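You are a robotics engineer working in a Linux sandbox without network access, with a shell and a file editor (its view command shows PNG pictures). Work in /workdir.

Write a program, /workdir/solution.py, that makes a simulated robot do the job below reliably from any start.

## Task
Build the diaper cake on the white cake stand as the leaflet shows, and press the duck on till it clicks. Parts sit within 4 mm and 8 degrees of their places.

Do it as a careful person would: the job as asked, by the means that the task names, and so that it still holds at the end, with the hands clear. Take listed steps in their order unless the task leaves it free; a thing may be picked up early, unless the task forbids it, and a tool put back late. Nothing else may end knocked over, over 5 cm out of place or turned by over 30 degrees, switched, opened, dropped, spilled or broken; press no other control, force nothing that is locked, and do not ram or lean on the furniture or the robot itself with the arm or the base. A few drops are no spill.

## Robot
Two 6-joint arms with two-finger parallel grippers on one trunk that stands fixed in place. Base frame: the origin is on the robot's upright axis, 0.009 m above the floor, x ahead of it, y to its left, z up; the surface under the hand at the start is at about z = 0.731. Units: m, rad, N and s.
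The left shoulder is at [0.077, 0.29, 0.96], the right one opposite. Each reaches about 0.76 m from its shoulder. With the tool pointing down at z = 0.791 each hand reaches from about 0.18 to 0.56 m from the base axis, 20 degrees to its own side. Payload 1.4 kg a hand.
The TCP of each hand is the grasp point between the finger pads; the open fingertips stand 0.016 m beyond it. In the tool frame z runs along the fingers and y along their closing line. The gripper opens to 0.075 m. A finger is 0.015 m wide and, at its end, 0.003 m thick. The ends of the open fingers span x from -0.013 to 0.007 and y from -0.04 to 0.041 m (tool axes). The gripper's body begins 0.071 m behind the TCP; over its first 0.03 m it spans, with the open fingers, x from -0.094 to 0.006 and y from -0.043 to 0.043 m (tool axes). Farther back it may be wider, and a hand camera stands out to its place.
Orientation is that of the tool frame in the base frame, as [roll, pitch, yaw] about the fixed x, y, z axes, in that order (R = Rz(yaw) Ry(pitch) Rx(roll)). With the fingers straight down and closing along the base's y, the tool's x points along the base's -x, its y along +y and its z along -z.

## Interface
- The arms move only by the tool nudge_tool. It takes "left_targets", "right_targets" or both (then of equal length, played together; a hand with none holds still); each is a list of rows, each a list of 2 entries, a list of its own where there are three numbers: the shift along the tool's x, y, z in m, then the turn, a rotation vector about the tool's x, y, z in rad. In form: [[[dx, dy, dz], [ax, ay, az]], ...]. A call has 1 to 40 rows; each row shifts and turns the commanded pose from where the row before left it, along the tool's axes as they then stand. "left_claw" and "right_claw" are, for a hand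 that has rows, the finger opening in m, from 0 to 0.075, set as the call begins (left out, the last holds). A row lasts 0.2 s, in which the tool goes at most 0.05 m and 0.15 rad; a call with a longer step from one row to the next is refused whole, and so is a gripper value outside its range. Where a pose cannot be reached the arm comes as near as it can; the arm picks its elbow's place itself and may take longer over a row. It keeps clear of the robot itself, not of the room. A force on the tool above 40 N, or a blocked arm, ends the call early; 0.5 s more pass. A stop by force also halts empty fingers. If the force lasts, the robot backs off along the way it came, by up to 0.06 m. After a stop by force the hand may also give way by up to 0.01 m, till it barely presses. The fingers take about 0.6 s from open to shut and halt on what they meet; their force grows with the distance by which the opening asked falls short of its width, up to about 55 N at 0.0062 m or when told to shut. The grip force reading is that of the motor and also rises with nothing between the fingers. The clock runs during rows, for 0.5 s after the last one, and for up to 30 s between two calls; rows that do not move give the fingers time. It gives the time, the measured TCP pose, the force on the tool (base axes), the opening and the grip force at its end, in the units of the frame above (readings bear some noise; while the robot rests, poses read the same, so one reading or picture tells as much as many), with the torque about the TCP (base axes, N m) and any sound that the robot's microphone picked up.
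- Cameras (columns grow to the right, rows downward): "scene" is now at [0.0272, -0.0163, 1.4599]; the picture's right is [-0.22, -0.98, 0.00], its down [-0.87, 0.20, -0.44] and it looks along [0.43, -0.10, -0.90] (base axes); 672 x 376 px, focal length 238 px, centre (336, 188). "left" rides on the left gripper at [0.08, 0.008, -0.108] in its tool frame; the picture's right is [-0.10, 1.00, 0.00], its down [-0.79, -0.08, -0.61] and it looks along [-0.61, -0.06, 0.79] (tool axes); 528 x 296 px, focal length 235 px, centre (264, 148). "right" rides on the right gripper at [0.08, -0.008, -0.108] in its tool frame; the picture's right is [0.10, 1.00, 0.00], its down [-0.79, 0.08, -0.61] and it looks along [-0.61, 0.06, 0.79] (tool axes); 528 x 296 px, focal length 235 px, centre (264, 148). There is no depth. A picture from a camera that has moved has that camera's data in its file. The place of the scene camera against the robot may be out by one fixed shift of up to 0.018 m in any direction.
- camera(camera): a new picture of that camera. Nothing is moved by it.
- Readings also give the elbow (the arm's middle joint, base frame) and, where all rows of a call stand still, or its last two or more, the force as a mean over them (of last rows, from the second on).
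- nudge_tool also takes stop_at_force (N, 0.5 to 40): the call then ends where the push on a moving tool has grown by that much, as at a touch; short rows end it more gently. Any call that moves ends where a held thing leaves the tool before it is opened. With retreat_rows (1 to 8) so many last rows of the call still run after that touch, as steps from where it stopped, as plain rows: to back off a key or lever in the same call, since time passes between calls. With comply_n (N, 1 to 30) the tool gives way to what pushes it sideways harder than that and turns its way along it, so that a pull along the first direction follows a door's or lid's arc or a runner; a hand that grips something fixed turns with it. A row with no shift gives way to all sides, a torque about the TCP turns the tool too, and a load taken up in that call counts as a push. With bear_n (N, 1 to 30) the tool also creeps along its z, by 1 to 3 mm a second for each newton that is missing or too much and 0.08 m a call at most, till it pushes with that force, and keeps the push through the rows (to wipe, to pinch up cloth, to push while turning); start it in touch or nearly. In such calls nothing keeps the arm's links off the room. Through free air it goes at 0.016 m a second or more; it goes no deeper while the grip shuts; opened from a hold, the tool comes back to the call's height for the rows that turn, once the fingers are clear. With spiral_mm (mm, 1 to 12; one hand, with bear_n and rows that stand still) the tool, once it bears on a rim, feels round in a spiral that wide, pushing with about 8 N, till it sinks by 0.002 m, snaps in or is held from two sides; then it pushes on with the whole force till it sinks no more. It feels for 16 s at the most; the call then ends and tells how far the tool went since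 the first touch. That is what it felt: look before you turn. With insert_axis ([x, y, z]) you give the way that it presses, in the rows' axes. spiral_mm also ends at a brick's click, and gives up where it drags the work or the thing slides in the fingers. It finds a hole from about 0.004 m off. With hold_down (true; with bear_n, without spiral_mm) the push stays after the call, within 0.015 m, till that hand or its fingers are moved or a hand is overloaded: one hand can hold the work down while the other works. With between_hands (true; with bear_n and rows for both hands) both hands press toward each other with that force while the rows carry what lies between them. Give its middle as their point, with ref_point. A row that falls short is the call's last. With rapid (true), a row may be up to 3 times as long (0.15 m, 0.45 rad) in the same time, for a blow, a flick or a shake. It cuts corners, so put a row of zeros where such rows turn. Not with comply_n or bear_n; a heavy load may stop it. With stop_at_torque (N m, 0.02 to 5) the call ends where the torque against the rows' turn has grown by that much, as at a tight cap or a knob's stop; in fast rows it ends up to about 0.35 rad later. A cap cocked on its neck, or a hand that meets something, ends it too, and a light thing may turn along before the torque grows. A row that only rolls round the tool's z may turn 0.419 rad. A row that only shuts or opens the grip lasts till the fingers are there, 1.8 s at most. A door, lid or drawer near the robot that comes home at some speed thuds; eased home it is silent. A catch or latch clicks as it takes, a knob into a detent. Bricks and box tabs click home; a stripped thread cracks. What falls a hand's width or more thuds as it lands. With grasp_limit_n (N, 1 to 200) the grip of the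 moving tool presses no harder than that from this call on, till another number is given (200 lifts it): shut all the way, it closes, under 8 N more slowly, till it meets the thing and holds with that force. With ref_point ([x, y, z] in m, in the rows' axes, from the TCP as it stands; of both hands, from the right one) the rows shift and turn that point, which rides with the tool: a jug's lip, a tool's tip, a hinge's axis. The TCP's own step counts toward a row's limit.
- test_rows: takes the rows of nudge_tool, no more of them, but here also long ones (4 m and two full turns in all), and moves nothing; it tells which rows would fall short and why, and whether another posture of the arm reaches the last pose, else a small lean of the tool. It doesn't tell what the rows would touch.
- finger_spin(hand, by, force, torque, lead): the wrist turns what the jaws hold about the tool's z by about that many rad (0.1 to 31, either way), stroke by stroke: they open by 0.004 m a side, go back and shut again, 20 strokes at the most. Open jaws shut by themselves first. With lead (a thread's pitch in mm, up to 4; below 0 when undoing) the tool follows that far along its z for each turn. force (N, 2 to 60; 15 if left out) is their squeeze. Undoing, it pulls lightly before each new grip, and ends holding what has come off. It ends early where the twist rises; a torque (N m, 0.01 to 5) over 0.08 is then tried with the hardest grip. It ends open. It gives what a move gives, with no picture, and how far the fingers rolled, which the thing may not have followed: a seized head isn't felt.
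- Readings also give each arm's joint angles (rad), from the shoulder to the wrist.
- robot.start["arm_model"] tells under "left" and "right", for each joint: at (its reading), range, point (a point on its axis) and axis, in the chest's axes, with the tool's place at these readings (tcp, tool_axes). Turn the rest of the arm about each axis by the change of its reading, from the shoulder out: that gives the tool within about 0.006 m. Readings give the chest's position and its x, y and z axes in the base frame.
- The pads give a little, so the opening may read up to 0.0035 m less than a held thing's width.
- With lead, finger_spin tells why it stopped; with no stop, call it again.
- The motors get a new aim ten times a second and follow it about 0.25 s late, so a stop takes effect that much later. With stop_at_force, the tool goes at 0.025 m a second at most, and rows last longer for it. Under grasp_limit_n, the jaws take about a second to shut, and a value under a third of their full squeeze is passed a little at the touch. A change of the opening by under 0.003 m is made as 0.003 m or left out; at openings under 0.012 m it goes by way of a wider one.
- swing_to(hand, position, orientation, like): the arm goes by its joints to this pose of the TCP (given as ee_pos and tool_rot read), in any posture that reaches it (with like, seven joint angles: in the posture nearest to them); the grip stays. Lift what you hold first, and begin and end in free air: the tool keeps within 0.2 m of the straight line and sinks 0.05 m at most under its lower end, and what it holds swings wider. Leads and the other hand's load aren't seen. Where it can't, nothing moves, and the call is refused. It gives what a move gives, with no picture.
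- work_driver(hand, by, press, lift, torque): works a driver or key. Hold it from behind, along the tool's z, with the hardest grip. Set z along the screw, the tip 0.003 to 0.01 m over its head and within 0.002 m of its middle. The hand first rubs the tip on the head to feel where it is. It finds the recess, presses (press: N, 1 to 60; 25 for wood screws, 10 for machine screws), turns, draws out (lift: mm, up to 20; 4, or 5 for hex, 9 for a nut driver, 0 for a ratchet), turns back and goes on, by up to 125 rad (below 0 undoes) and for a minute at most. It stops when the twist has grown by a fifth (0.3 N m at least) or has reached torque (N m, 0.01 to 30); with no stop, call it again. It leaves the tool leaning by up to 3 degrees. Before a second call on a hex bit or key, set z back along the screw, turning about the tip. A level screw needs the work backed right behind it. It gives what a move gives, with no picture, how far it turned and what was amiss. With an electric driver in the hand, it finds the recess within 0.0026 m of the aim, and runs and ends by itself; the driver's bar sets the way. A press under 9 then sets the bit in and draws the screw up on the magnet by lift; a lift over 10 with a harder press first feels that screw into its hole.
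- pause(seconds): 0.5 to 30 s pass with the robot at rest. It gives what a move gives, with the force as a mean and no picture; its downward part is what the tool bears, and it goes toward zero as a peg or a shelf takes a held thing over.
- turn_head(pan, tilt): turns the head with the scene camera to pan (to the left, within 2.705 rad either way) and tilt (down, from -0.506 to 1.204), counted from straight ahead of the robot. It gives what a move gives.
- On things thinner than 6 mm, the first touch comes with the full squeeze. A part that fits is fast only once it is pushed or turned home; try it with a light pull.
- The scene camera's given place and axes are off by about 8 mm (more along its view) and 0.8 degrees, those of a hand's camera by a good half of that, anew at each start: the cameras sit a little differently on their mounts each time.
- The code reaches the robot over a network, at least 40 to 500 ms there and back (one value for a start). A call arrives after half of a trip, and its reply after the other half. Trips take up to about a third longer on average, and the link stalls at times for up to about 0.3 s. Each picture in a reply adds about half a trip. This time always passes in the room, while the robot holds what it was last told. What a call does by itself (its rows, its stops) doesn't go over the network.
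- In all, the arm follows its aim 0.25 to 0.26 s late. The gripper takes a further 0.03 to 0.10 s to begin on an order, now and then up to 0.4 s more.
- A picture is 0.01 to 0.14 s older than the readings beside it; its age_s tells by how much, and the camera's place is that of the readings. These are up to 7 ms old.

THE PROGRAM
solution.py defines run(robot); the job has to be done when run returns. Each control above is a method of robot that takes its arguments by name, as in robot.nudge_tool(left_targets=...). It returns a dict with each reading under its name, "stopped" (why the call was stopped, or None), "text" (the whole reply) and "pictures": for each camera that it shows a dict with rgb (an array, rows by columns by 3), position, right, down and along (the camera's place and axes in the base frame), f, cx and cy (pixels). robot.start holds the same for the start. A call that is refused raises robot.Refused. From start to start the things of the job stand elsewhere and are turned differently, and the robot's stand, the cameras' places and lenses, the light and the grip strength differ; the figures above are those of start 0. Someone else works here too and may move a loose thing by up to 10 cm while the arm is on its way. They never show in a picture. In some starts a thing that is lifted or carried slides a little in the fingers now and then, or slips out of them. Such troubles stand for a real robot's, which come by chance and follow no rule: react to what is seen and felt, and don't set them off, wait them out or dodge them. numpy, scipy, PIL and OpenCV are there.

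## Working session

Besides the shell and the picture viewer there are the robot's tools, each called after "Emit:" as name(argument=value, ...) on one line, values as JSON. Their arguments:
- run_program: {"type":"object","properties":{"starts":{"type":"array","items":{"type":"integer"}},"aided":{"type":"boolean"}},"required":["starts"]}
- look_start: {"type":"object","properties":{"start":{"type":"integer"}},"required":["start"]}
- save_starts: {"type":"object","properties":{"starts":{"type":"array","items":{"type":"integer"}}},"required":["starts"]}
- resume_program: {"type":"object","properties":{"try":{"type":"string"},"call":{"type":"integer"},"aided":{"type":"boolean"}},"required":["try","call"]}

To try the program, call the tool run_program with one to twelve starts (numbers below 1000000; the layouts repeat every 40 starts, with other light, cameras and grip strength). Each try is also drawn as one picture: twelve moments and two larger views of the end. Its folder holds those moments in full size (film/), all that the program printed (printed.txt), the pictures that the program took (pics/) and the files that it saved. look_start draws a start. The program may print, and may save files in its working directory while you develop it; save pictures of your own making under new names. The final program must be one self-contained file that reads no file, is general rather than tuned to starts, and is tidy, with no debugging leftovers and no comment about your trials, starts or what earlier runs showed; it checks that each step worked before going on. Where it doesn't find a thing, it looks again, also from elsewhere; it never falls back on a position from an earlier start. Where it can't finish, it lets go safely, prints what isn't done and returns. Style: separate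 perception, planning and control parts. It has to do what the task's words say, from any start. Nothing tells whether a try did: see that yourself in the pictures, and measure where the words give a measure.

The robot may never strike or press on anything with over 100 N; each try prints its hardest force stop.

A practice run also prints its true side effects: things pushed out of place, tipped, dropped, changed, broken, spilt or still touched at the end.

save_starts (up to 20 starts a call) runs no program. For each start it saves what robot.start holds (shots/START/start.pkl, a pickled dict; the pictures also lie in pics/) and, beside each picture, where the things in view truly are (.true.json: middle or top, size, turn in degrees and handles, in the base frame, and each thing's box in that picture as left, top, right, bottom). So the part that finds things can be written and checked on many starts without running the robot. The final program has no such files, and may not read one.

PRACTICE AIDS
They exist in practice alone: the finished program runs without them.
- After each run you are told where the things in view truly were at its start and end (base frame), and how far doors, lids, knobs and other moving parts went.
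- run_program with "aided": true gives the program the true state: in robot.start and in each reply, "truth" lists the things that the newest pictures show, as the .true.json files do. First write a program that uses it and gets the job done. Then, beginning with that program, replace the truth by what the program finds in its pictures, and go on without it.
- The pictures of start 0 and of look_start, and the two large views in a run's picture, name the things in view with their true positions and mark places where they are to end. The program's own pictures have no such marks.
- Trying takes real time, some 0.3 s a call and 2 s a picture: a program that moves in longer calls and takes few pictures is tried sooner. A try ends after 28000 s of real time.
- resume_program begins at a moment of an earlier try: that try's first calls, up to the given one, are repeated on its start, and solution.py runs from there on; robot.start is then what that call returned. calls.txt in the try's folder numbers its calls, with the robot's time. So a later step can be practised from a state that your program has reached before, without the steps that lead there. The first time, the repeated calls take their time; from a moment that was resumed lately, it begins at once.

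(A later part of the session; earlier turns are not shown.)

```bash
cd /workdir && sed -n 330,800p src/p5_job.py
```

```text
        """Sets a part anew that does not sit well, if need be after taking its neighbours out.
        Tells whether anything was moved."""
        crowded = len(seated) > 3 and len(seated) == seated[0].kind.count  # then a new grasp disturbs the others
        astray = [part for part in seated if part.seat.misfit(part) > min(.5 + .12 * (part.placings + crowded), 1)]
        return (any(self.move([part], [part.seat]) for part in astray)
                or any(self.make_room(part.pose, seated) for part in astray if part.seat.misfit(part) > .8))

    def advance(self, loose, seated, seats):
        """Makes one move toward filling the next free seat. Tells whether there was a way."""
        order = ring_order(self.world, seats)[1] if len(seats) > 1 else [0]
        if any(self.move(loose, [seats[i]]) for i in order):
            return True
        if seats[order[0]].hemmed_in(self.world):
            return self.make_room(seats[order[0]].pose, seated)
        bystanders = [part for part in self.world.parts if not part.seat]
        return any(map(self.draw_nearer, loose)) or any(self.make_room(part.pose, bystanders) for part in loose)

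    def fill(self, kind, seats):
        """Fills the seats of one step."""
        world = self.world
        for count in range(4 * len(seats) + 10):
            if len(world.of(kind)) < kind.count and all(part.seat for part in world.of(kind)):
                self.take_stock()
            seated = [part for part in world.of(kind) if part.seat]
            loose = [part for part in world.of(kind) if not part.seat]
            for part in seated + loose:
                if not part.inspected:
                    self.inspect(part)
            if world.clicked:
                return
            if count < 2 and any(not part.oriented and self.turn_round(part) for part in loose) or self.correct(seated):
                continue
            if len(seated) == len(seats):
                return
            if not loose:
                raise Failed(f'a {kind.name} is not to be seen')
            if not self.advance(loose, seated, seats):
                raise Failed(f'no hand can bring the {kind.name} to its place')
        raise Failed(f'the {kind.name} does not stay in its place')

    def inspect(self, part):
        """Finds out which way a part faces, where that matters, and looks over a full ring of rolls."""
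        if part.kind in RINGS:
            self.find_bow(part)
        if part.kind is BAND and part.seat:
            self.follow_band(part)
        if part.kind in ROLLS and sum(bool(each.seat) for each in self.world.of(part.kind)) == part.kind.count:
            self.world.loosen_cake(.0005, .0012)
            self.look_at(part, heading(part.middle - self.world.stand.middle), 72 * DEG)
        if part.kind is DUCK and part.seat:
            part.loosen(on_table(0, .12))
            for height, aside in ((50, 0), (70, 180)):
                self.look_at(part, heading(part.pose[:3, X]) + aside * DEG, height * DEG)
        part.inspected = True

    def follow_band(self, band):
        """The stand is round, so the band's bow sets the cake's front: the plan is turned to it."""
        stand, off = self.world.stand, heading((inverse(band.seat.pose) @ band.pose)[:3, X])
        if abs(off) < ALLOWED_TURN / 2:
            stand.anchor = stand.anchor @ turn(Z, off)

    def press_duck(self):
        """Lays the shut fingers across the duck's back and presses until it clicks."""
        world, duck = self.world, self.world.of(DUCK)[0]
        cost, side, press = plan_press(world, duck.pose)
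        arm, helper = self.arms[side], self.other(self.arms[side])
        above = shift(z=.035) @ duck.pose @ press
        helper.park()
        if not np.isfinite(cost) or not arm.travel(arm.model.solve(above), rest=1):
            raise Failed('there is no way to press on the duck')
        arm.grip(0)
        helps = self.view_from(helper, duck.pose[:3, 3], height=25 * DEG, work=[above, duck.pose @ press])
        cameras = [side, helper.side if helps else 'scene']
        for camera in cameras:
            self.confirm(camera, duck)
        above = shift(z=.024) @ duck.pose @ press
        arm.glide(above)
        arm.settle(above, .001, BLADE)
        if arm.lower(above, .027) < .012:
            arm.push_down(BLADE, np.arange(5, 36, 3))
        arm.glide(shift(z=.035) @ arm.model.tool, free=False, rest=1)
        world.loosen_cake(.002)
        duck.loosen([0, 0, .003, 0, 0, .05])
        if not world.clicked:
            for camera in cameras:
                self.confirm(camera, duck)
            duck.inspected = False
            raise arm.setback('the duck has not clicked')

    def work(self):
        """Goes on from wherever the job stands."""
        if not self.world.clicked:
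            self.take_stock()
            if not self.seats:
                self.choose_seats()
            for kind, seats in self.seats.items():
                if kind not in self.finished or kind is DUCK:
                    self.fill(kind, seats)
                    self.finished.append(kind)
        if not self.world.clicked:
            self.press_duck()
        self.park()

    def let_go(self):
        """Sets down what the hands hold, if need be on whatever is below, and clears them."""
        for arm in self.arms.values():
            self.persist(lambda: arm.load and self.set_aside(arm, arm.load), 3)
            if arm.load:
                arm.lower(arm.model.tool, arm.load.pose[Z, 3])
                arm.load.lose()
                arm.grip(WIDE_OPEN)
        self.park()

    def undone(self):
        """What the cake still lacks."""
        for kind in (BAND, DIAPER, TIER, TERRY, DUCK):
            placed = sum(bool(part.seat) and part.oriented and part.seat.misfit(part) <= 1 for part in self.world.of(kind))
            if placed < kind.count:
                yield f'{kind.name}: {kind.count - placed} of {kind.count} not in place'
        if not self.world.clicked:
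            yield 'the duck has not clicked'

    def persist(self, action, tries):
        """Tries the action again after each setback. Tells whether it came to its end."""
        for _ in range(tries):
            try:
                action()
                return True
            except Exception as failure:  # a refused call, too: whatever it was, the scene is looked at anew
                print('Setback:', failure)
        return False

    def build(self):
        if not (self.persist(self.measure_hands, 2) and self.persist(self.work, MOST_SETBACKS)):
            self.persist(self.let_go, 3)
        undone = list(self.undone())
        print('Not done: ' + '; '.join(undone) if undone else 'The cake is built and the duck has clicked.')


def run(robot):
    Builder(robot).build()
```

```bash
cd /workdir && cat src/p3_plan.py
```

```text
# ======================================================================================
# Planning: clearances, paths, viewpoints, grasps and the order of moves
# ======================================================================================

TURNS = round_angles(36)  # the ways round in which grasps and set-downs are tried
TRAVEL_MARGIN = 0.022
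TRAVEL_FLOOR = 0.088  # no loose thing on the table is taller
BRUSH = 0.002  # the share of the usual clearance that is given up where there is no other way


def park_joints(side):
    return np.array([1.05 * SIDES[side], -.4, 1.9, 1.1, 0, 0])


def part_balls(kind):
    """A carried part as balls in its own frame."""
    if kind in RINGS:
        rim = np.vstack([circle(kind.radius - .006, z, round_angles(24)) for z in (.008, .036)])
        floor = np.vstack([circle(radius, .008, round_angles(12)) for radius in (.02, .038)])
        centres = np.vstack([rim, floor])
        return np.c_[centres, np.full(len(centres), .01)]
    if kind is DUCK:
        return np.array([[0, 0, .011, .016], [0, 0, .038, .033]])
    return ball_row((0, 0, .017), (0, 0, .068), .023, 4)


class Space:
    """The room that one arm has, as things stand."""

    def __init__(self, world, model, without=(), with_other_arm=False, with_load=False, brush=0.0):
        self.model, self.room = model, world.room
        self.brush = brush  # it may come closer than usual to the parts, and so to its joints' limits
        self.shapes = [(part.kind, part.pose) for part in world.parts
                       if part not in without and part.holder is not model]
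        self.other = np.zeros((0, 4))
        if with_other_arm:
            self.other = coarse_balls(next(arm for arm in world.arms.values() if arm is not model))
        self.load = [np.c_[carry(part.local, balls[:, :3]), balls[:, 3]] for part in world.parts
                     if with_load and part.holder is model for balls in [part_balls(part.kind)]]

    def balls(self, joints, gap):
        hand = np.vstack(hand_pieces(self.model.gap if gap is None else gap))
        hand[:, 3] += np.interp(hand[:, Z], (-.07, -.005), (.003, 0))  # less sure away from the tips
        groups = list(LINK_BALLS.items()) + [(6, np.vstack([hand] + self.load))]
        frames = self.model.frames(joints).astype(np.float32)
        return (np.hstack([carry(frames[:, i], balls[:, :3].astype(np.float32)) for i, balls in groups]),
                np.concatenate([balls[:, 3] for _, balls in groups]).astype(np.float32))

    def clearance(self, joints, gap=None, floor=0.0, enough=0.04):
        """The least distance between the arm and anything else, for each row of joint angles."""
        if len(joints) > 1500:
            return np.concatenate([self.clearance(half, gap, floor, enough) for half in np.array_split(joints, 2)])
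        centres, radii = self.balls(joints, gap)
        least = np.minimum((np.minimum(centres[..., Z] - floor, self.room.distance(centres) - .004) - radii).min(1), enough)
        low, high = (centres - radii[:, None]).min(1), (centres + radii[:, None]).max(1)
        hand = slice(sum(map(len, LINK_BALLS.values())), None)
        near = np.flatnonzero(centres[:, hand, X].min(1) < .24)
        if len(near):
            upper_arm = carry(inverse(self.model.frames(joints[near])[:, 1]), centres[near, hand])
            upper_arm[..., Z] -= upper_arm[..., Z].clip(0, LINKS[1, Z, 3])
            own = np.minimum(body_distance(centres[near, hand]), length(upper_arm) - .05) - radii[hand]
            least[near] = np.minimum(least[near], np.maximum(own, .004 + own / 5).min(1))  # it has room to spare
        fore = slice(len(LINK_BALLS[1]), hand.start)
        least = np.minimum(least, (body_distance(centres[:, fore]) - radii[fore] - .005).min(1))
        for kind, pose in self.shapes:
            corners = carry(pose, grid([-1, 1], [-1, 1], [0, 1]) * [kind.radius, kind.radius, kind.height])
            near = np.flatnonzero((np.maximum(corners.min(0) - high, low - corners.max(0)) < least[:, None]).all(1))
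            if len(near):
                local = carry(inverse(pose).astype(np.float32), centres[near])
                least[near] = np.minimum(least[near], (kind.distance(local) - radii).min(1) + self.brush)
        for ball in self.other.astype(np.float32):
            near = np.flatnonzero((np.maximum(ball[:3] - high, low - ball[:3]) < least[:, None] + ball[3]).all(1))
            if len(near):
                least[near] = np.minimum(least[near], (length(centres[near] - ball[:3]) - radii).min(1) - ball[3])
        return np.where(joint_room(joints) > -.04, least, -1)

    def way_out(self, joints):
        """Short straight moves from a tight place to where the arm can travel. A load is taken away
        from the table's edge before it is lifted high."""
        steps = np.vstack([[0, 0, .03], circle(.018, .026, round_angles(8)), circle(.022, .004, round_angles(8))])
        path = [joints]
        for _ in range(12):
            here, above_floor = (self.clearance(path[-1][None], floor=floor)[0] for floor in (0, TRAVEL_FLOOR))
            if above_floor >= TRAVEL_MARGIN:
                break
            tools = shift(*steps.T) @ self.model.frames(path[-1])[6]
            ends = self.model.solve(tools)
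            middles, clear = self.clearance((ends + path[-1]) / 2), self.clearance(ends)
            safe = (joint_room(ends) > 0) & (np.minimum(middles, clear) > min(here - .0007, .012))
            if not safe.any():
                break
            brink = np.maximum(.14 - self.room.inland[self.room.cells(tools[:, :3, 3])[:2]], 0) * (len(path) < 6)
            gain = clear + 2 * self.clearance(ends, floor=TRAVEL_FLOOR) + .3 * steps[:, Z] - 20 * len(self.load) * brink ** 2
            path.append(ends[np.where(safe, gain, -9).argmax()])
        return path

    def path(self, goal):
        """Corners of a free path from where the arm is to the goal, or None."""
        if self.clearance(goal[None])[0] < -.002:
            return None
        first, last = self.way_out(self.model.joints), self.way_out(goal)
        ends = np.array([first[-1], last[-1]])
        floor = min(TRAVEL_FLOOR, min(self.clearance(ends, floor=1.0)) + 1.0 - TRAVEL_MARGIN)
        margin = min(TRAVEL_MARGIN, min(self.clearance(ends, floor=floor))) - .003
        if margin < .002:
            return None

        def free(a, b):
            count = int(abs(a - b) @ [.6, .6, .45, .3, .2, .1] / .02) + 2
            return self.clearance(np.linspace(a, b, count), floor=floor, enough=.03).min() >= margin

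        if free(*ends):
            return first[1:] + last[::-1]
        random = np.random.default_rng(0)
        mix = random.dirichlet([1, 1, .6], 240) @ np.vstack([ends, np.r_[ends[:, 0].mean(), -.3, 1.4, 1, 0, 0]])
        nodes = mix + random.normal(size=mix.shape) * random.uniform(.05, .45, (len(mix), 1))
        nodes = np.vstack([ends, nodes[(joint_room(nodes) > .05) & (self.clearance(nodes, floor=floor) > .03)]])
        costs = length((nodes[:, None] - nodes) * [1, 1, .8, .5, .4, .25]) + .1
        costs[0, 1] = costs[1, 0] = 0
        checked = set()
        for _ in range(400):
            before = csgraph.dijkstra(costs, indices=1, return_predecessors=True)[1]
            if before[0] < 0:
                break
            route = [0]
            while route[-1] != 1:
                route.append(before[route[-1]])
            for a, b in zip(route, route[1:]):
                if (a, b) not in checked and not free(nodes[a], nodes[b]):
                    costs[a, b] = costs[b, a] = 0
                    break
                checked.add((a, b))
            else:
                return first[1:] + list(nodes[route[1:-1]]) + last[::-1]
        return None

    def rate(self, tools, gap, tightest=0.001):
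        """The cost of passing through the tool poses along the first axis; infinite if it can't be."""
        joints = self.model.solve(tools)
        room = joint_room(joints).min(0)
        able = room > .015 - 20 * self.brush
        clear = np.full(room.shape, -1.0)
        clear[able] = 0.012
        for stage in joints[::-1]:
            if able.any():
                clear[able] = np.minimum(clear[able], self.clearance(stage[able], gap, enough=.012))
                able &= clear > tightest
        cost = (2 * np.exp(-room / .12) + 8 * np.exp(-room / .03) + 4 * np.exp(-abs(clear - tightest) / .003)
                + .12 * np.sum(joints[-1][..., 4:] ** 2, -1)
                + sum(3 * np.exp(-(length(joints[-1] - setback) / .3) ** 2) for setback in self.model.setbacks))
        return np.where(able, cost, np.inf)


def coarse_balls(model, joints=None):
    """An arm as a few large balls in the world."""
    frames = model.frames(model.joints if joints is None else joints)
    hand = np.array([[-.01, -.03, -.01, .034], [-.01, .03, -.01, .034], [-.02, 0, -.065, .07],
                     [-.06, 0, -.08, .062], [.07, 0, -.118, .036], [-.044, 0, -.165, .055]])
    return np.vstack([np.c_[carry(frames[i], balls[:, :3]), balls[:, 3] + .012]
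                      for i, balls in [(6, hand)] + list(LINK_BALLS.items())])


def viewpoints(world, model, target, side=None, height=50 * DEG, distance=0.24, work=()):
    """Joint angles, best first, from which the hand camera sees the target point. side is the wanted
    compass direction from the target; work, tool poses of the other arm to see past and keep off."""
    target = np.asarray(target)
    compass, slope, far, aside, over = grid(round_angles(24), np.arange(3, 90, 12) * DEG, np.arange(.17, .5, .05),
                                            [-.4, 0, .4], [.1, .3]).T
    eyes = target + circle(far * np.cos(slope), far * np.sin(slope), compass)
    level = np.arctan2(-model.mount[X, Z], model.mount[Z, Z])
    tools = (shift(*eyes.T) @ pointing(compass + np.pi + aside / np.maximum(np.cos(slope), .3), np.pi / 2 - slope + over - level)
             @ shift(*-model.mount[:3, 3]))
    joints = model.solve(tools)
    cost = (((slope - height) / .4) ** 2 + (np.log(far / distance) / .35) ** 2 + abs(aside) * np.where(over < .2, 8, 2.5)
            + np.exp(-joint_room(joints) / .15) + .12 * length(joints - model.joints))
    if side is not None:
        cost += (wrap(compass - side) / .5) ** 2
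    order = np.flatnonzero(joint_room(joints) > .04)
    space = Space(world, model, with_load=True)
    worker = next(arm for arm in world.arms.values() if arm is not model)
    for tool in work:
        space.other = np.vstack([space.other, coarse_balls(worker, worker.solve(tool))])
        balls, sights = np.vstack(worker.pieces(worker.solve(tool))), (eyes[order] - target) / far[order, None]
        along = np.clip(sights @ (balls[:, :3] - target).T, .005, far[order, None])
        beside = length(target + along[..., None] * sights[:, None] - balls[:, :3]) - balls[:, 3]
        cost[order] += 6 * np.clip(1 - beside / (.008 + .12 * along), 0, 1).max(1)
    order = order[np.argsort(cost[order])]
    for batch in np.array_split(order, len(order) // 100 + 1):
        yield from joints[batch][space.clearance(joints[batch], WIDE_OPEN, TRAVEL_FLOOR) > .03]


def bite(pitch, depth, reach=np.inf):
    """Tool pose, from the top of an upright thing, with the fingertips that far down it. They are
    centred on its axis, but reach past it by no more than that."""
    corners = np.array([[.0072, 0, -.055], [.0072, 0, .014], [.0045, 0, .016], [-.009, 0, .0134], [-.057, 0, -.044]])
    rim = carry(pointing(0, pitch), np.vstack([np.linspace(a, b, 80) for a, b in zip(corners, corners[1:])]))
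    height = -depth - rim[:, Z].min()
    sunk = rim[rim[:, Z] + height < 0, X]
    return shift(min(np.ptp(sunk) / 2, reach) - sunk.max(), 0, height) @ pointing(0, pitch)


def pinch(pitch):
    """Tool pose that has the middle of the pads at the origin."""
    return pointing(0, pitch) @ shift(.003, 0, -.007)


class Grip:
    """The grasps of a kind of part: tool poses in its frame and their costs, by family and way round."""

    def __init__(self, families, ways, width, opening, force, held):
        self.tools = turn(Z, TURNS) @ np.array([tool for tool, _ in families])[:, None]
        self.costs = np.array([cost for _, cost in families])[:, None] + np.where(ways, 0, np.inf)
        self.width, self.opening, self.force = width, opening, force
        self.held = held  # the least and the most that the opening reads with the part held


def make_grip(kind):
    if kind in ROLLS:
        pitches = np.array([0, 15, 30, 45, 57, 67, 74]) * DEG
        families = [(shift(z=kind.height - .013) @ pinch(pitch), .6 * pitch ** 2) for pitch in pitches[:-1]]
        families += [(shift(z=kind.height) @ bite(pitch, .013), 1 + .6 * pitch ** 2) for pitch in pitches]
        families += [(shift(z=kind.height - .0095) @ pinch(72.5 * DEG), 2)]
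        if kind is TERRY:  # the last one is held from where its neighbours stand
            families += [(shift(z=kind.height) @ bite(pitch, .019, .0055), .7 + .6 * pitch ** 2) for pitch in pitches[2:-1]]
        return Grip(families, TURNS >= 0, 2 * ROLL_RADIUS, .068, 15, (.025, .047))
    if kind in RINGS:
        wall = shift(kind.tubes[-1][0] - .0014, 0, kind.height - .013)
        families = [(wall @ turn(Z, way) @ shift(.0055 * np.tan(pitch)) @ pinch(pitch), pitch ** 2)
                    for pitch in np.array([0, 15, 30, 42, 52, 60]) * DEG for way in (-90 * DEG, 90 * DEG)]
        return Grip(families, abs(wrap(TURNS - BOW)) * kind.radius > .045, .005, .03, 25, (.001, .014))
    # The duck is held by chest and rump, with the finger's edge just under its tail.
    under_tail = {-150: .001, -135: .002, -120: .001, -105: 0, -90: 0, -75: 0, -60: .001, 70: -.011, 80: -.0095, 90: -.008,
                  100: -.0065, 110: -.0055, 120: -.005, 130: -.0045, 140: -.0045, 150: -.004, 160: -.004}
    families = [(shift(z=.03) @ turn(Z, -90 * DEG) @ pointing(0, pitch * DEG) @ shift(-contact, 0, -.0065),
                 (abs(contact + .003) / .0065) ** 4) for pitch, contact in under_tail.items()]
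    # Held by head and socket, it can only be turned round on the table.
    families += [(inverse(DUCK_LYING) @ shift(.008, -.001, .016) @ turn(Z, way) @ pinch(pitch), 2)
                 for pitch in np.array([0, 20, 35, 42, 48]) * DEG for way in np.array([-5, 10, 25, 175, 190, 205]) * DEG]
    return Grip(families + [(mirrored(tool), cost) for tool, cost in families], TURNS == 0, .066, WIDE_OPEN, 20, (.03, .072))


def resting(part):
    """How a part is set down on the table."""
    if part.kind is not DUCK:
        return np.eye(4)
    left_side_up = (-part.local[Z, Y] if part.holder else part.pose[Z, Y]) > -.2
    return DUCK_LYING if left_side_up else mirrored(DUCK_LYING)


GRIPS = {kind: make_grip(kind) for kind in KINDS if kind is not STAND}
SET_DOWN_COST, HOPELESS = 6, 100
ALLOWED_SHIFT, ALLOWED_TURN = 0.004, 8 * DEG
DUCK_SEAT = 0.2002  # where the duck rests on the peg; it clicks home a millimetre lower
# Where the fingers lack room, a roll is let go higher up and leaning outward: poses in its seat, and costs.
RELEASES = [(shift(z=drop + .012) @ turn(Y, lean * DEG) @ shift(z=-.012), cost)
            for drop, lean, cost in ((.001, 0, 0), (.0015, 2, .5), (.005, 3, 1.5), (.012, 4, 3.5), (.015, 0, 4.5))]


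class Seat:
    """A place for a part, on the table or in the stand's frame, and the way into it."""

    def __init__(self, kind, pose, approach=(0, 0, .04), hover=0.012, stand=None, precision=0.004):
        self.kind, self.local, self.stand = kind, pose, stand
        self.approach, self.hover, self.precision = np.array(approach), hover, precision
        self.home = self

    def turned(self, rotation):
        """The same place with the part facing another way."""
        seat = copy.copy(self)
        seat.local = self.local @ rotation
        return seat

    @property
    def pose(self):
        return self.local if self.stand is None else self.stand.pose @ self.local

    def misfit(self, part):
        """How far the part is from here, as a share of what the task allows."""
        off = inverse(self.pose) @ part.pose
        angle = np.arccos(min(off[Z, Z], 1)) if self.kind in ROLLS else length(rotation_vector(off))
        middle = np.array([[0, 0, self.kind.height / 2]])
        return max(length(carry(off, middle) - middle)[0] / ALLOWED_SHIFT, angle / ALLOWED_TURN)

    def rate(self, space, tools, tightest=0.001):
        """The cost of setting a part down here with these tool poses in its frame, by way of release."""
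        releases = RELEASES if self.kind in ROLLS and self.stand else RELEASES[:1]
        gap, hover = GRIPS[self.kind].width + .006, np.array([0, 0, self.hover])
        way_in = [shift(*offset) @ self.pose @ tools for offset in (self.approach, (self.approach + hover) / 2, hover, hover / 2)]
        above = space.rate(np.array(way_in if self.stand else way_in[:1]), gap, tightest)
        costs = np.full((len(releases),) + above.shape, np.inf)
        able = np.isfinite(above)
        for cost, (release, extra) in zip(costs, releases):
            down = space.rate((self.pose @ release @ tools[able])[None], gap, tightest)
            cost[able] = np.maximum(above[able], down) + extra
            able &= cost > above + extra + .5
        return costs

    def hemmed_in(self, world):
        return all(np.isinf(self.grasp_costs(Space(world, model))).all() for model in world.arms.values())

    def grasp_costs(self, space):
        """The cost of setting a part down here, for each of its kind's grasps."""
        costs = self.rate(space, GRIPS[self.kind].tools).min(0)
        return np.broadcast_to(costs.min(1, keepdims=True), costs.shape) if self.kind in ROLLS else costs


def cake_seats(stand, phase):
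    """The leaflet's places, step by step, with the whole cake turned by phase on the round stand."""
    def on_axis(kind, z, hover):
        return [Seat(kind, shift(z=z) @ turn(Z, phase), (0, 0, PEG_TOP + .022 - z), hover, stand, .0006)]

    def in_ring(kind, z, radius, first):
        return [Seat(kind, turn(Z, angle) @ shift(radius, 0, z), circle(.02, .06, angle), .053, stand, .001)
                for angle in phase + first + round_angles(kind.count)]

    tier = DISC_TOP + ROLL_HEIGHT
    return {BAND: on_axis(BAND, PLATE_TOP, .016), DIAPER: in_ring(DIAPER, DISC_TOP, .0497, 90 * DEG),
            TIER: on_axis(TIER, tier, PEG_TOP + .005 - tier), TERRY: in_ring(TERRY, tier + TIER_FLOOR, .031, 45 * DEG),
            DUCK: on_axis(DUCK, DUCK_SEAT, PEG_TOP + .005 - DUCK_SEAT)}


def ring_order(world, seats):
    """The cost and the best order of the free seats of a ring of rolls: those set first hinder the hand."""
    kind, count, foot = seats[0].kind, len(seats), shift(*seats[0].stand.pose[:3, 3])
    wall = (BAND, foot @ shift(z=PLATE_TOP)) if kind is DIAPER else (TIER, foot @ shift(z=DISC_TOP + ROLL_HEIGHT))
    loose = np.array([part.middle for part in world.of(kind) if not part.seat] or [world.stand.middle])
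    free = frozenset(i for i in range(count) if all(part.seat is not seats[i] for part in world.parts))

    @functools.lru_cache(None)
    def grasp_costs(i, *taken):
        costs = []
        for model in world.arms.values():
            space = Space(world, model)
            space.shapes = [(STAND, foot), wall] + [(kind, seats[j].pose) for j in taken]
            beyond = np.mean(length(loose - model.shoulder[:3, 3]) > .68)
            costs.append(seats[i].rate(space, GRIPS[kind].tools).min(0) + GRIPS[kind].costs + SET_DOWN_COST * beyond ** 3)
        return np.array(costs)

    @functools.lru_cache(None)
    def best(left):
        """The cost and the order of filling these seats when all others are taken."""
        options = []
        for i in left:
            here = np.max([grasp_costs(i, j) for j in range(count) if j not in left] or [grasp_costs(i)], 0).min()
            cost, order = best(left - {i})
            options.append((min(here, HOPELESS) + cost, (i,) + order))
        return min(options, default=(0, ()))

    return best(free)


def pre_grasp(tools):
    """Where the open hand waits and looks before it goes to these grasps."""
    return shift(z=.04) @ tools @ shift(z=-.018)


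def opening_for(part):
    grip = GRIPS[part.kind]
    return min(grip.opening, grip.width + .009) if part.seat else grip.opening


BLADE = np.array([.0072, 0, -.002])  # the point on the shut fingers' edge that presses the duck
PRESSES = (shift(-.0115, 0, .0456) @ turn(Z, np.add.outer([-90, 90], np.arange(-20, 21, 10)).ravel() * DEG)
           @ pointing(0, np.array([[84], [90], [96]]) * DEG) @ shift(*-BLADE)).reshape(-1, 4, 4)


def plan_press(world, pose):
    """The cost, the arm and the tool pose in the duck's frame for pressing on the duck's back."""
    tools = pose @ PRESSES
    costs = np.array([Space(world, model, without=world.of(DUCK)).rate(np.array([shift(z=.035) @ tools, tools]), 0, .002)
                      for model in world.arms.values()]) + 10 * PRESSES[:, X, Z] ** 2 + 30 * PRESSES[:, Z, Z] ** 2
    arm, best = np.unravel_index(costs.argmin(), costs.shape)
    return costs.min(), list(world.arms)[arm], PRESSES[best]


def plan_rake(world, part):
    """The cost, the arm, the first tool pose and the stroke for drawing a far part nearer with the
    shut fingertips, which reach into a ring and over anything else."""
    model = min(world.arms.values(), key=lambda model: length(part.middle - model.shoulder[:3, 3]))
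    away = part.middle - model.shoulder[:3, 3]
    first = .02 - part.kind.radius if part.kind in RINGS else .004
    out, z, pitch, roll = grid(first + np.arange(0, .041, .005), np.arange(.02, .051, .002),
                               np.arange(40, 86, 4) * DEG, np.array([0, -50, 50, -90, 90]) * DEG).T
    tools = (shift(*part.middle[:2]) @ turn(Z, heading(away)) @ shift(out, 0, z) @ pointing(0, pitch)
             @ turn(Z, roll) @ shift(z=-.016))
    reaching = Space(world, model).rate(np.array([shift(z=.04) @ tools, tools]), 0) + 400 * z + 2 * pitch
    reaching += np.inf if length(away[:2]) < .55 else -100 * out * (part.kind not in RINGS)
    for far in (.08, .05, .025):
        stroke = circle(-far, 0, heading(away))
        drawing = np.array([shift(*stroke / 2) @ tools, shift(*stroke) @ tools])
        costs = reaching + Space(world, model, without=[part]).rate(drawing, 0)
        if np.isfinite(costs).any():
            break
    return costs.min(), model.side, tools[costs.argmin()], stroke


class Transfers:
    """The ways to bring a part to a seat, if need be by setting it down and taking it anew."""

    def __init__(self, world, part, without=(), brush=0.0):
        self.world, self.part, self.grip = world, part, GRIPS[part.kind]
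        self.spaces = [Space(world, model, [part, *without], brush=brush) for model in world.arms.values()]
        tools = part.pose @ self.grip.tools
        self.take = np.array([space.rate(np.array([pre_grasp(tools), tools]), opening_for(part), .0015)
                              for space in self.spaces]) + self.grip.costs + 20 * tools[..., Z, Y] ** 2

    def free_spots(self):
        """Places on the table, spread over the arms' easy reach, with room for the part."""
        room, kind = self.world.room, self.part.kind
        clear = room.free - .01
        for other, pose in self.spaces[0].shapes:
            middle = (pose @ shift(z=other.height / 2))[:2, 3]
            clear = np.minimum(clear, length(room.spots - middle) - (other.radius if pose[Z, Z] > .9 else other.size))
        spots, clear = room.spots[clear > kind.radius + .025], clear[clear > kind.radius + .025]
        chosen = [] if self.part.seat or self.part.holder else [self.part.middle[:2]]
        for wish in grid([.27, .38, .49], [0, -.12, .12, -.25, .25, -.4, .4]) if len(spots) else []:
            spot = spots[np.argmin(length(spots - wish) - 2 * np.minimum(clear - kind.radius, .07))]
            if all(length(spot - other) > .05 for other in chosen):
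                chosen.append(spot)
        return chosen

    def turned_seats(self, seat, rest):
        """The seat in all its turns, and what each grasp of each arm costs there."""
        tools = turn(Z, TURNS) @ rest @ self.grip.tools[:, :1]
        way_in = seat.pose @ np.array([pre_grasp(tools), tools])
        costs = np.array([np.maximum(seat.rate(space, tools)[0], space.rate(way_in, self.grip.opening, .003))
                          for space in self.spaces])
        if self.part.kind in ROLLS:
            return [(seat, costs.min(-1, keepdims=True))]
        return [(seat.turned(turn(Z, yaw) @ rest), np.roll(costs, -k, -1)) for k, yaw in enumerate(TURNS)]

    def table_stops(self):
        return [stop for spot in self.free_spots()
                for stop in self.turned_seats(Seat(self.part.kind, shift(*spot)), resting(self.part))]

    def plan(self, goals, directly=False):
        """The whole cost of the best way to one of these seats, and its first move: arm, grasp and seat."""
        leave = np.array([[seat.grasp_costs(space) for space in self.spaces] for seat in goals])
        targets, leave, stops = np.array(goals)[leave.argmin(0)], leave.min(0), []
        if not directly and (self.take + leave).min() > self.take.min() + leave.min() + SET_DOWN_COST:
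            stops += self.table_stops
            if goals[0].stand and self.part.kind not in ROLLS:
                stops += [(seat, costs + SET_DOWN_COST) for seat, costs in self.turned_seats(goals[0], np.eye(4))]
        seats, costs = np.array([seat for seat, _ in stops]), np.array([costs for _, costs in stops])
        for _ in range(3 if stops else 0):
            onward = costs + (costs + self.grip.costs + leave).min((1, 2, 3), keepdims=True) + SET_DOWN_COST
            targets = np.where(onward.min(0) < leave, seats[onward.argmin(0)], targets)
            leave = np.minimum(leave, onward.min(0))
        best = np.unravel_index((self.take + leave).argmin(), leave.shape)
        return (self.take + leave)[best], self.spaces[best[0]].model.side, self.grip.tools[best[1:]], targets[best]


def choose_phase(world):
    """The turn of the whole cake at and near which its parts are easiest to set."""
    band = Transfers(world, world.of(BAND)[0])
    duck = Transfers(world, world.of(DUCK)[0], [part for part in world.parts if part is not world.stand])
    if not np.isfinite(duck.take).any():  # it will be drawn nearer
        duck.take = np.min([duck.take] + [costs for _, costs in duck.table_stops], 0) + duck.grip.costs

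    def cost(kind, phase):
        seats = cake_seats(world.stand, phase)[kind]
        if kind in ROLLS:
            return ring_order(world, seats)[0]
        if kind is BAND:
            return .2 * min(band.plan(seats)[0], HOPELESS)
        return 3 * min(duck.plan(seats)[0] + plan_press(world, seats[0].pose)[0], HOPELESS)

    phases, costs = round_angles(360), 0
    for kind, count in ((BAND, 36), (DIAPER, 10), (TERRY, 5), (DUCK, 36)):
        samples = round_angles(count) / kind.count
        costs += np.interp(phases, samples, [cost(kind, each) for each in samples], period=2 * np.pi / kind.count)
    return phases[ndimage.gaussian_filter1d(costs, 3, mode='wrap').argmin()]
```

```bash
cd /workdir && cat src/p2_world.py
```

```text
def templates(kind):
    """For each way in which the kind rests on the table, the usual one first: its pose there,
    the yaws to try (counted from the line of sight), groups of points with the colour that they
    show, and groups of points just outside it."""
    whole, near = round_angles(16), np.pi + np.linspace(-1, 1, 7)
    if kind is STAND:
        inside = [(circle(.09, PLATE_TOP, whole[2:-1]), WHITE), (circle(.05, DISC_TOP, near), WHITE),
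                  (grid([0], [-.014, 0, .014], [.025, .045]), WOOD)]
        return [(np.eye(4), [0], inside, np.split(circle(.114, PLATE_TOP / 2, whole), 2))]
    if kind in RINGS:
        radius = kind.tubes[-1][1]
        inside = [(np.vstack([circle(radius, z, near) for z in (.016, .03)]), BLUE),
                  (circle(radius - .003, .035, near + np.pi), WHITE)]
        outside = np.vstack([circle(kind.radius + .01, 0, near), circle(radius + .012, kind.height, near + np.pi)])
        return [(np.eye(4), [0], inside, [outside, circle(kind.radius + .01, .01, whole[[4, 5, 11, 12]])])]
    if kind is DUCK:
        inside = [(grid([-.015, 0, .015], [0], [.031]), YELLOW), (grid([.008, .016], [0], [.054]), YELLOW)]
        profile = np.array([[x, 0, z] for x, z in ((.025, .002), (-.025, .002), (0, -.016), (.042, .03),
                                                   (-.044, .025), (-.016, .064), (.014, .078))])
        socket = (grid([-.006, 0, .006], [0], [.004]), BLUE)
        return ([(rest, round_angles(24), inside + [socket], [profile, profile])
                 for rest in (DUCK_LYING, mirrored(DUCK_LYING))]
                + [(np.eye(4), round_angles(24), inside, np.split(circle(.045, .03, whole), 2))])
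    colour = kind.tubes[0][4]
    upright = (np.eye(4), [0], [(np.vstack([circle(.018, z, near[1::2]) for z in (.01, .022)]), colour),
                                (np.vstack([grid([0], [-.013, .013], [.066, .08]), [[.013, 0, .083]]]), colour)],
               [np.vstack([grid([0], [y], [0, .03, .06, .08]), [[.02, y * .7, .085], [.03, 0, .085]]])
                for y in (-.028, .028)] + [circle(.03, 0, near[::3])])
    lying = (ROLL_LYING, np.arange(90, 270, 15) * DEG,
             [(grid([0], [-.012, .012], [z, z + .022]), colour) for z in (.008, .055)],
             [grid([0], [y], [.01, .042, .075]) for y in (-.036, .036)]
             + [grid([0], [-.014, .014], [z]) for z in (-.024, .109)])
    return [upright, lying]


def detect(view, kind, template, spots, known):
    """The best (score, pose) of the template on the table near these spots, with the pixels of the
    known shapes left out."""
    rest, yaws, inside, outside = template
    usable = (view.hidden == 0) & ~covered(view, known)

    def likeness(poses, points, colour, unseen):
        row, column = view.index(view.project(carry(poses, points)))
        return np.where(usable[row, column], view.colours[row, column, colour], unseen).mean(1)

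    def scores(places):
        poses = shift(*places[:, :2].T) @ turn(Z, heading(places[:, :2] - view.eye[:2]) + places[:, 2]) @ rest
        within = [likeness(poses, points, colour, .25) for points, colour in inside]
        around = [.25 + .75 * likeness(poses, points, WOOD, .7) - .25 * likeness(poses, points, inside[0][1], 0)
                  for points in outside]
        return np.prod(within, 0) * np.sqrt(np.prod(np.maximum(around, 0), 0)), poses

    def explained(pose):
        """How much of its colours a pose accounts for, less what it wrongly covers."""
        in_sight, area, matching, _ = presence(view, (kind, pose), known)
        return area * in_sight * (matching - .5)

    if len(yaws) > 1:
        row, column = view.index(view.project(np.c_[spots, np.full(len(spots), ROLL_RADIUS)]))
        spots = spots[usable[row, column] & (view.colours[row, column, inside[0][1]] > .5)]
    if not len(spots):
        return 0.0, np.eye(4)
    places = np.c_[np.repeat(spots, len(yaws), 0), np.tile(yaws, len(spots))]
    places = places[np.argsort(-scores(places)[0])[:30]]
    fine = grid(np.linspace(-.004, .004, 5), np.linspace(-.004, .004, 5), [0])
    total, poses = scores((places[:, None] + fine).reshape(-1, 3))
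    tops = total.reshape(len(places), -1).argmax(1) + len(fine) * np.arange(len(places))
    rivals = []
    for top in tops[total[tops] >= (.55 if len(yaws) > 1 else 1) * total.max()]:
        alike = (abs(total - total[top]) <= .07 * total[top]) & (length((poses - poses[top]).reshape(-1, 16)) < .01)
        rivals.append(shift(*poses[alike, :3, 3].mean(0) - poses[top, :3, 3]) @ poses[top])
    return total.max(), max(rivals, key=explained)


def covered(view, shapes):
    """Which pixels the shapes cover, each taken as its convex pieces."""
    mask = np.zeros(view.hidden.shape, np.uint8)
    for kind, pose in shapes:
        clouds = [np.vstack([circle(outer, z, round_angles(24)) for z in (bottom, top)])
                  for _, outer, bottom, top, _ in kind.tubes]
        ball = grid(*[[-1, -.35, .35, 1]] * 3)
        clouds += [carry(frame, ball / length(ball)[:, None] * half) for frame, half, _ in kind.eggs]
        for cloud in clouds:
            if view.depth(carry(pose, cloud)).min() > .02:
                cv2.fillConvexPoly(mask, cv2.convexHull(np.rint(view.project(carry(pose, cloud))).astype(np.int32)), 1)
    return cv2.dilate(mask, np.ones((3, 3), np.uint8)) > 0


class Room:
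    """The table and all that is not a part, as the scene camera sees them."""
    CELL = 0.01
    LOW, HIGH = np.array([-.2, -1, 0]), np.array([1.1, 1, .7])
    CLUTTER_HEIGHT = 0.28

    def __init__(self, view):
        self.view = view
        self.wood = cv2.morphologyEx((view.colours[..., WOOD] > .6).astype(np.uint8), cv2.MORPH_OPEN, np.ones((3, 3)))
        _, labels, stats, _ = cv2.connectedComponentsWithStats(self.wood)
        large = (labels > 0) & (stats[labels, cv2.CC_STAT_AREA] > 1500)
        hull = cv2.fillConvexPoly(np.zeros_like(self.wood), cv2.convexHull(np.argwhere(large)[:, ::-1].astype(np.int32)), 1)
        self.axes = [np.arange(low, high, self.CELL) for low, high in zip(self.LOW, self.HIGH)]
        self.floor = grid(*self.axes[:2], [0]).reshape(len(self.axes[X]), -1, 3)
        self.table = hull[view.index(view.project(self.floor))] > 0
        self.table &= (abs(view.project(self.floor) - view.centre) < view.centre).all(-1)
        self.spots = self.floor[self.table][:, :2]
        self.inland = ndimage.distance_transform_edt(self.table, self.CELL)  # how far the table's edge is
        self.bare, self.field, self.free = self.table, None, None

    def map_clutter(self, shapes):
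        """Takes whatever on the table is neither wood nor a part to be as tall as the view allows."""
        view = self.view
        strange = (self.wood == 0) & (view.hidden == 0) & ~ndimage.binary_dilation(covered(view, shapes), iterations=2)
        strange = ndimage.binary_closing(ndimage.binary_opening(strange, np.ones((5, 5))), np.ones((9, 9)))
        cells = grid(*self.axes).reshape(self.floor.shape[:2] + (-1, 3))
        solid = np.logical_and.accumulate(strange[view.index(view.project(cells))], 2)
        solid &= (self.table & (body_distance(self.floor) > .02))[..., None] & (cells[..., Z] < self.CLUTTER_HEIGHT)
        self.field = ndimage.distance_transform_edt(~solid, self.CELL).astype(np.float32) - self.CELL / 2
        seen = view.shows(view.project(self.floor))
        self.bare = self.table & ~solid[..., 0]
        self.free = ndimage.distance_transform_edt(self.bare & seen, self.CELL)[self.table]

    def cells(self, points):
        cell = np.rint((points - self.LOW) / self.CELL).clip(0, [len(axis) - 1 for axis in self.axes]).astype(int)
        return cell[..., X], cell[..., Y], cell[..., Z]

    def distance(self, points):
        return self.field[self.cells(points)]

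    def shows_table(self, eye, rays):
        """Which rays end on the bare table, rather than on the pale wall, floor or leaflet."""
        return self.bare[self.cells(eye - rays * eye[Z] / np.minimum(rays[:, Z:], -1e-3))[:2]]


WORK_AREA = 0.45  # how far from the stand parts are likely to be


class World:
    """What is known about the arms and the parts, and the looking that keeps it up to date."""

    def __init__(self, robot):
        self.robot, self.belief = robot, Belief()
        self.arms = {side: ArmModel(self.belief, side) for side in SIDES}
        self.head_slot = self.belief.new_slot(all_ways(.012, .012))
        self.belief.loosen([self.head_slot] + [arm.shoulder_slot for arm in self.arms.values()], [0, 0, .007, 0, 0, 0])
        self.inventory = [Part(self.belief, kind) for kind in KINDS for _ in range(kind.count)]
        self.stand, self.room = self.inventory[0], None
        self.clicked = False  # whether the duck has been heard to click
        self.balances = {name: np.zeros(2) for name in ('scene', *SIDES)}
        self.read(robot.start)
        for side, arm in self.arms.items():
            tool = arm.nominal_shoulder @ link_frames(arm.joints)[6]
            arm.mount = inverse(tool) @ View(robot.start['pictures'][side], side, self.balances[side]).pose

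    def read(self, reply):
        for side, arm in self.arms.items():
            tool = make_pose(reply[side + '_ee_pos'], Rotation.from_euler('xyz', reply[side + '_tool_rot']))
            joints = solve_joints(inverse(arm.nominal_shoulder) @ shift(z=-TABLE_HEIGHT) @ tool)
            self.belief.loosen([arm.offset_slot], .0012 * np.sqrt(abs(joints - arm.joints)))
            arm.joints, arm.gap = joints, reply[side + '_finger_gap']
        if any(sound in (reply.get('heard') or '') for sound in ('click', 'snap')):
            self.clicked |= any(length(duck.middle - self.stand.middle - [0, 0, .128]) < .02 for duck in self.of(DUCK))

    @property
    def parts(self):
        return [part for part in self.inventory if part.anchor is not None]

    @property
    def missing(self):
        return [part for part in self.inventory if part.anchor is None]

    @property
    def cake(self):
        return [part for part in self.parts if part.seat or part is self.stand]

    def of(self, kind):
        return [part for part in self.parts if part.kind is kind]

    def shapes(self, without=()):
        return [(part.kind, part.pose) for part in self.parts if part not in without]

    def camera(self, view):
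        """The true pose of the view's camera, and how the belief moves it."""
        if view.name in self.arms:
            arm = self.arms[view.name]
            return arm.tool @ arm.mount, arm.effect()
        pose = displaced(view.told_pose, self.belief.mean[self.head_slot])
        return pose, self.belief.effect(self.head_slot, pose[:3, 3])

    def picture(self, name):
        view = View(self.robot.camera(camera=name)['pictures'][name], name, self.balances[name], self.room)
        view.pose = self.camera(view)[0]
        pieces = [piece + [0, 0, 0, .0003 if arm.side == name else .002 if arm.calibrated else .012]
                  for arm in self.arms.values() for piece in arm.pieces()[:3 if arm.side == name else None]]
        if view.eye[X] < SHELF_BALLS[:, X].max():
            pieces.append(SHELF_BALLS + [0, 0, self.arms['left'].shoulder[Z, 3], 0])
        view.hide(pieces)
        return view

    def fit(self, view, limit=18):
        return fit_outlines(self.belief, view, lambda: self.camera(view), self.parts, limit)

    def gone(self, view):
        """The parts in whose place the view shows bare table."""
        shapes = self.shapes()
        signs = [presence(view, shape, shapes) for shape in shapes]
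        return [part for part, (in_sight, _, _, bare) in zip(self.parts, signs)
                for edges, share in [borne_out(view.support, [part])]
                if in_sight > .25 and bare > .78 - .4 * in_sight and part.holder is None and (edges < 20 or share < .6)]

    def adopt(self, part, pose):
        part.put(pose)
        if part.lost_at and length((pose - part.lost_at.pose)[:3, 3]) < .8 * part.kind.radius:
            part.seat = part.lost_at
        part.loosen(part.doubt * (.5 if part.seat else 2.5))
        if self.of(STAND) and part.kind in RINGS and length(pose[:3, 3] - self.stand.pose[:3, 3]) < STAND.radius + part.kind.radius:
            part.loosen([0, 0, .004, .07, .07, 0])  # it may lean on the stand

    def fallen_poses(self, view, part):
        """Where a part that went missing at or on the way to its seat may be, other than on the table."""
        seat = part.lost_at
        if not seat or not self.of(STAND) or any(other.seat is seat for other in self.parts):
            return []
        slides = shift(*grid(*[np.arange(-.05, .051, .004)] * 2).T)
        return [slides[best_motion(view, [(BAND, seat.pose)], slides)] @ seat.pose if part.kind is BAND else seat.pose]

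    def in_work_area(self, spots):
        return length(spots - self.stand.middle[:2]) < WORK_AREA if self.of(STAND) else length(spots) < np.inf

    def open_spots(self):
        """The spots of the table that the stand does not cover."""
        spots = self.room.spots
        return spots[length(spots - self.stand.middle[:2]) > STAND.radius + .01] if self.of(STAND) else spots

    def candidates(self, view, part):
        """The (likelihood, pose) pairs at which the view may show a missing part."""
        found, spots = [(.3, pose) for pose in self.fallen_poses(view, part)], self.open_spots()
        near = spots[self.in_work_area(spots)]
        for template, weight in zip(templates(part.kind), (1, .8, .8)):
            known = self.shapes()
            for area in (near, near, spots):
                score, pose = detect(view, part.kind, template, area, known)
                known.append((part.kind, pose))
                found += [(score * weight * (1 if self.in_work_area(pose[:2, 3]) else .4), pose)] * int(score > .15)
        return found

    def bears_out(self, view, part, pose):
        """The share of the part's outline that a close view shows near this pose, or 0 if it is not
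        to be trusted. Much else is white, so a diaper roll also has to stand out from the table."""
        before = self.belief.state
        self.adopt(part, pose)
        edges, share = self.fit(view, 10)[part]
        shape, trusted, overview = (part.kind, part.pose), edges > 25, self.room.view
        if not part.seat:
            overview.pose = self.camera(overview)[0]
            in_sight, _, matching, _ = presence(overview, shape, self.shapes())
            trusted &= presence(view, shape, self.shapes())[2] > .72 and (in_sight < .5 or matching > .5)
        if part.kind is DIAPER and not part.seat:
            trusted &= share > .75 and enclosure(view, shape) > (13 if self.in_work_area(pose[:2, 3]) else 27)
        self.belief.state = before
        view.pose = self.camera(view)[0]
        part.lose()
        return share * trusted

    def search(self, view):
        """Forgets the parts that are gone from their places, and looks for all that are missing.
        Returns the (kind, spot) pairs that deserve a closer look, the likeliest first."""
        close, hunches, spots = view.name != 'scene', [], []
        for part in self.gone(view):
            part.lose()
        self.room.bare = self.room.table  # a missing part has been mapped as clutter
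        for part in self.missing:
            if not close and part.kind is not DUCK:
                score, pose = detect(view, part.kind, templates(part.kind)[0], self.open_spots(), self.shapes())
                if score > (.68 if part.kind is DIAPER else .55):
                    self.adopt(part, pose)
        for part in self.missing:
            if all(part.kind is not kind for _, kind, _ in hunches):
                found = self.candidates(view, part)
                shares = [close and self.bears_out(view, part, pose) for _, pose in found]
                if max(shares, default=0) > .65:
                    self.adopt(part, found[np.argmax(shares)][1])
                else:
                    hunches += [(score, part.kind, pose) for score, pose in found]
        if self.parts:
            self.fit(view, 10 if close else 3)
        self.room.map_clutter(self.shapes())
        for _, kind, pose in sorted(hunches, key=lambda hunch: -hunch[0]):
            spot = pose[:2] @ [0, 0, kind.height / 2, 1]
            if all(length(spot - other) > .06 or kind is not sought for sought, other in spots):
                spots.append((kind, spot))
        return spots

    def survey(self):
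        """Takes stock of the table with the scene camera. The arms should be out of its way."""
        view = self.look('scene', self.stand) if self.stand in self.parts else self.picture('scene')
        self.room = view.room = Room(view)
        return self.search(view)

    def loosen_cake(self, whole, each=0.0):
        """Allows for the stand having slid and turned with all that is on it, and for that having shifted."""
        self.belief.loosen([part.slot for part in self.cake], on_table(whole))
        spin = np.zeros(len(self.belief.mean))
        for part in self.cake:
            spin[part.slot] = 5 * whole * np.r_[np.cross([0, 0, 1], part.middle - self.stand.middle), 0, 0, 1]
            part.loosen(on_table(each * bool(part.seat)))
        self.belief.cov += np.outer(spin, spin)

    def follow_cake(self, view):
        """Shifts the whole cake to where the view shows it."""
        steps = grid(*[np.arange(-.12, .121, .005)] * 2, [0])
        best = best_motion(view, [(part.kind, part.pose) for part in self.cake], shift(*steps.T))
        for part in self.cake:
            self.belief.mean[part.slot[:3]] += steps[best]
        self.loosen_cake(.006)

    def explanations(self, view, suspect):
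        """What may have happened if some parts fit the view badly: those parts, the share of their
        outline that dispels the doubt, how to allow for it, and how many pixels to search then."""
        if view.name in self.arms:
            yield self.parts, .85, lambda: self.belief.loosen([self.arms[view.name].offset_slot], .008), 30
        if suspect is self.stand:
            yield self.cake, .85, lambda: self.loosen_cake(.008), 36
            yield self.cake, .5, lambda: self.follow_cake(view), 18
        elif suspect and suspect.holder and suspect.holder.side != view.name:
            yield [suspect], .85, lambda: self.belief.loosen([suspect.holder.offset_slot], .01), 30
        elif suspect:
            yield [suspect], .85, lambda: suspect.loosen(suspect.doubt), 36
            yield [suspect], .6, lambda: suspect.loosen(2.5 * suspect.doubt + bool(suspect.seat) * all_ways(.004, .1)), 70
        for part in self.parts:
            if part not in (suspect, self.stand) and not part.holder and view.support[part][0] > 30:
                yield [part], .45, lambda: part.loosen(part.doubt), 36

    def look(self, name, suspect=None):
        """Corrects the belief by a new picture. The suspect part may have been moved or have slid in
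        the fingers; that is believed if the picture then fits clearly better."""
        view = self.picture(name)
        if name in self.arms and not self.arms[name].calibrated:
            turning, cov = self.arms[name].effect()[3:], self.belief.cov
            gain = cov @ turning.T @ np.linalg.inv(turning @ cov @ turning.T + np.eye(3) * .01 ** 2)
            self.belief.mean += gain @ rough_turn(view, self.shapes())
            self.arms[name].calibrated = True
        prior = self.belief.state
        view.support = self.fit(view)
        for witnesses, enough, allow, limit in self.explanations(view, suspect):
            share = borne_out(view.support, witnesses)[1]
            if share < enough:
                best, self.belief.state = self.belief.state, prior
                view.pose = self.camera(view)[0]
                allow()
                loosened, support = self.belief.state, self.fit(view, limit)
                edges, new_share = borne_out(support, witnesses)
                gain, least = (.1, .45) if len(witnesses) > 1 else (.15, .45 if witnesses == [suspect] and not suspect.seat else .7)
                if edges >= 15 and new_share > max(share + gain, least):
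                    view.support, prior = support, loosened
                else:
                    self.belief.state = best
        view.pose = self.camera(view)[0]
        return view
```

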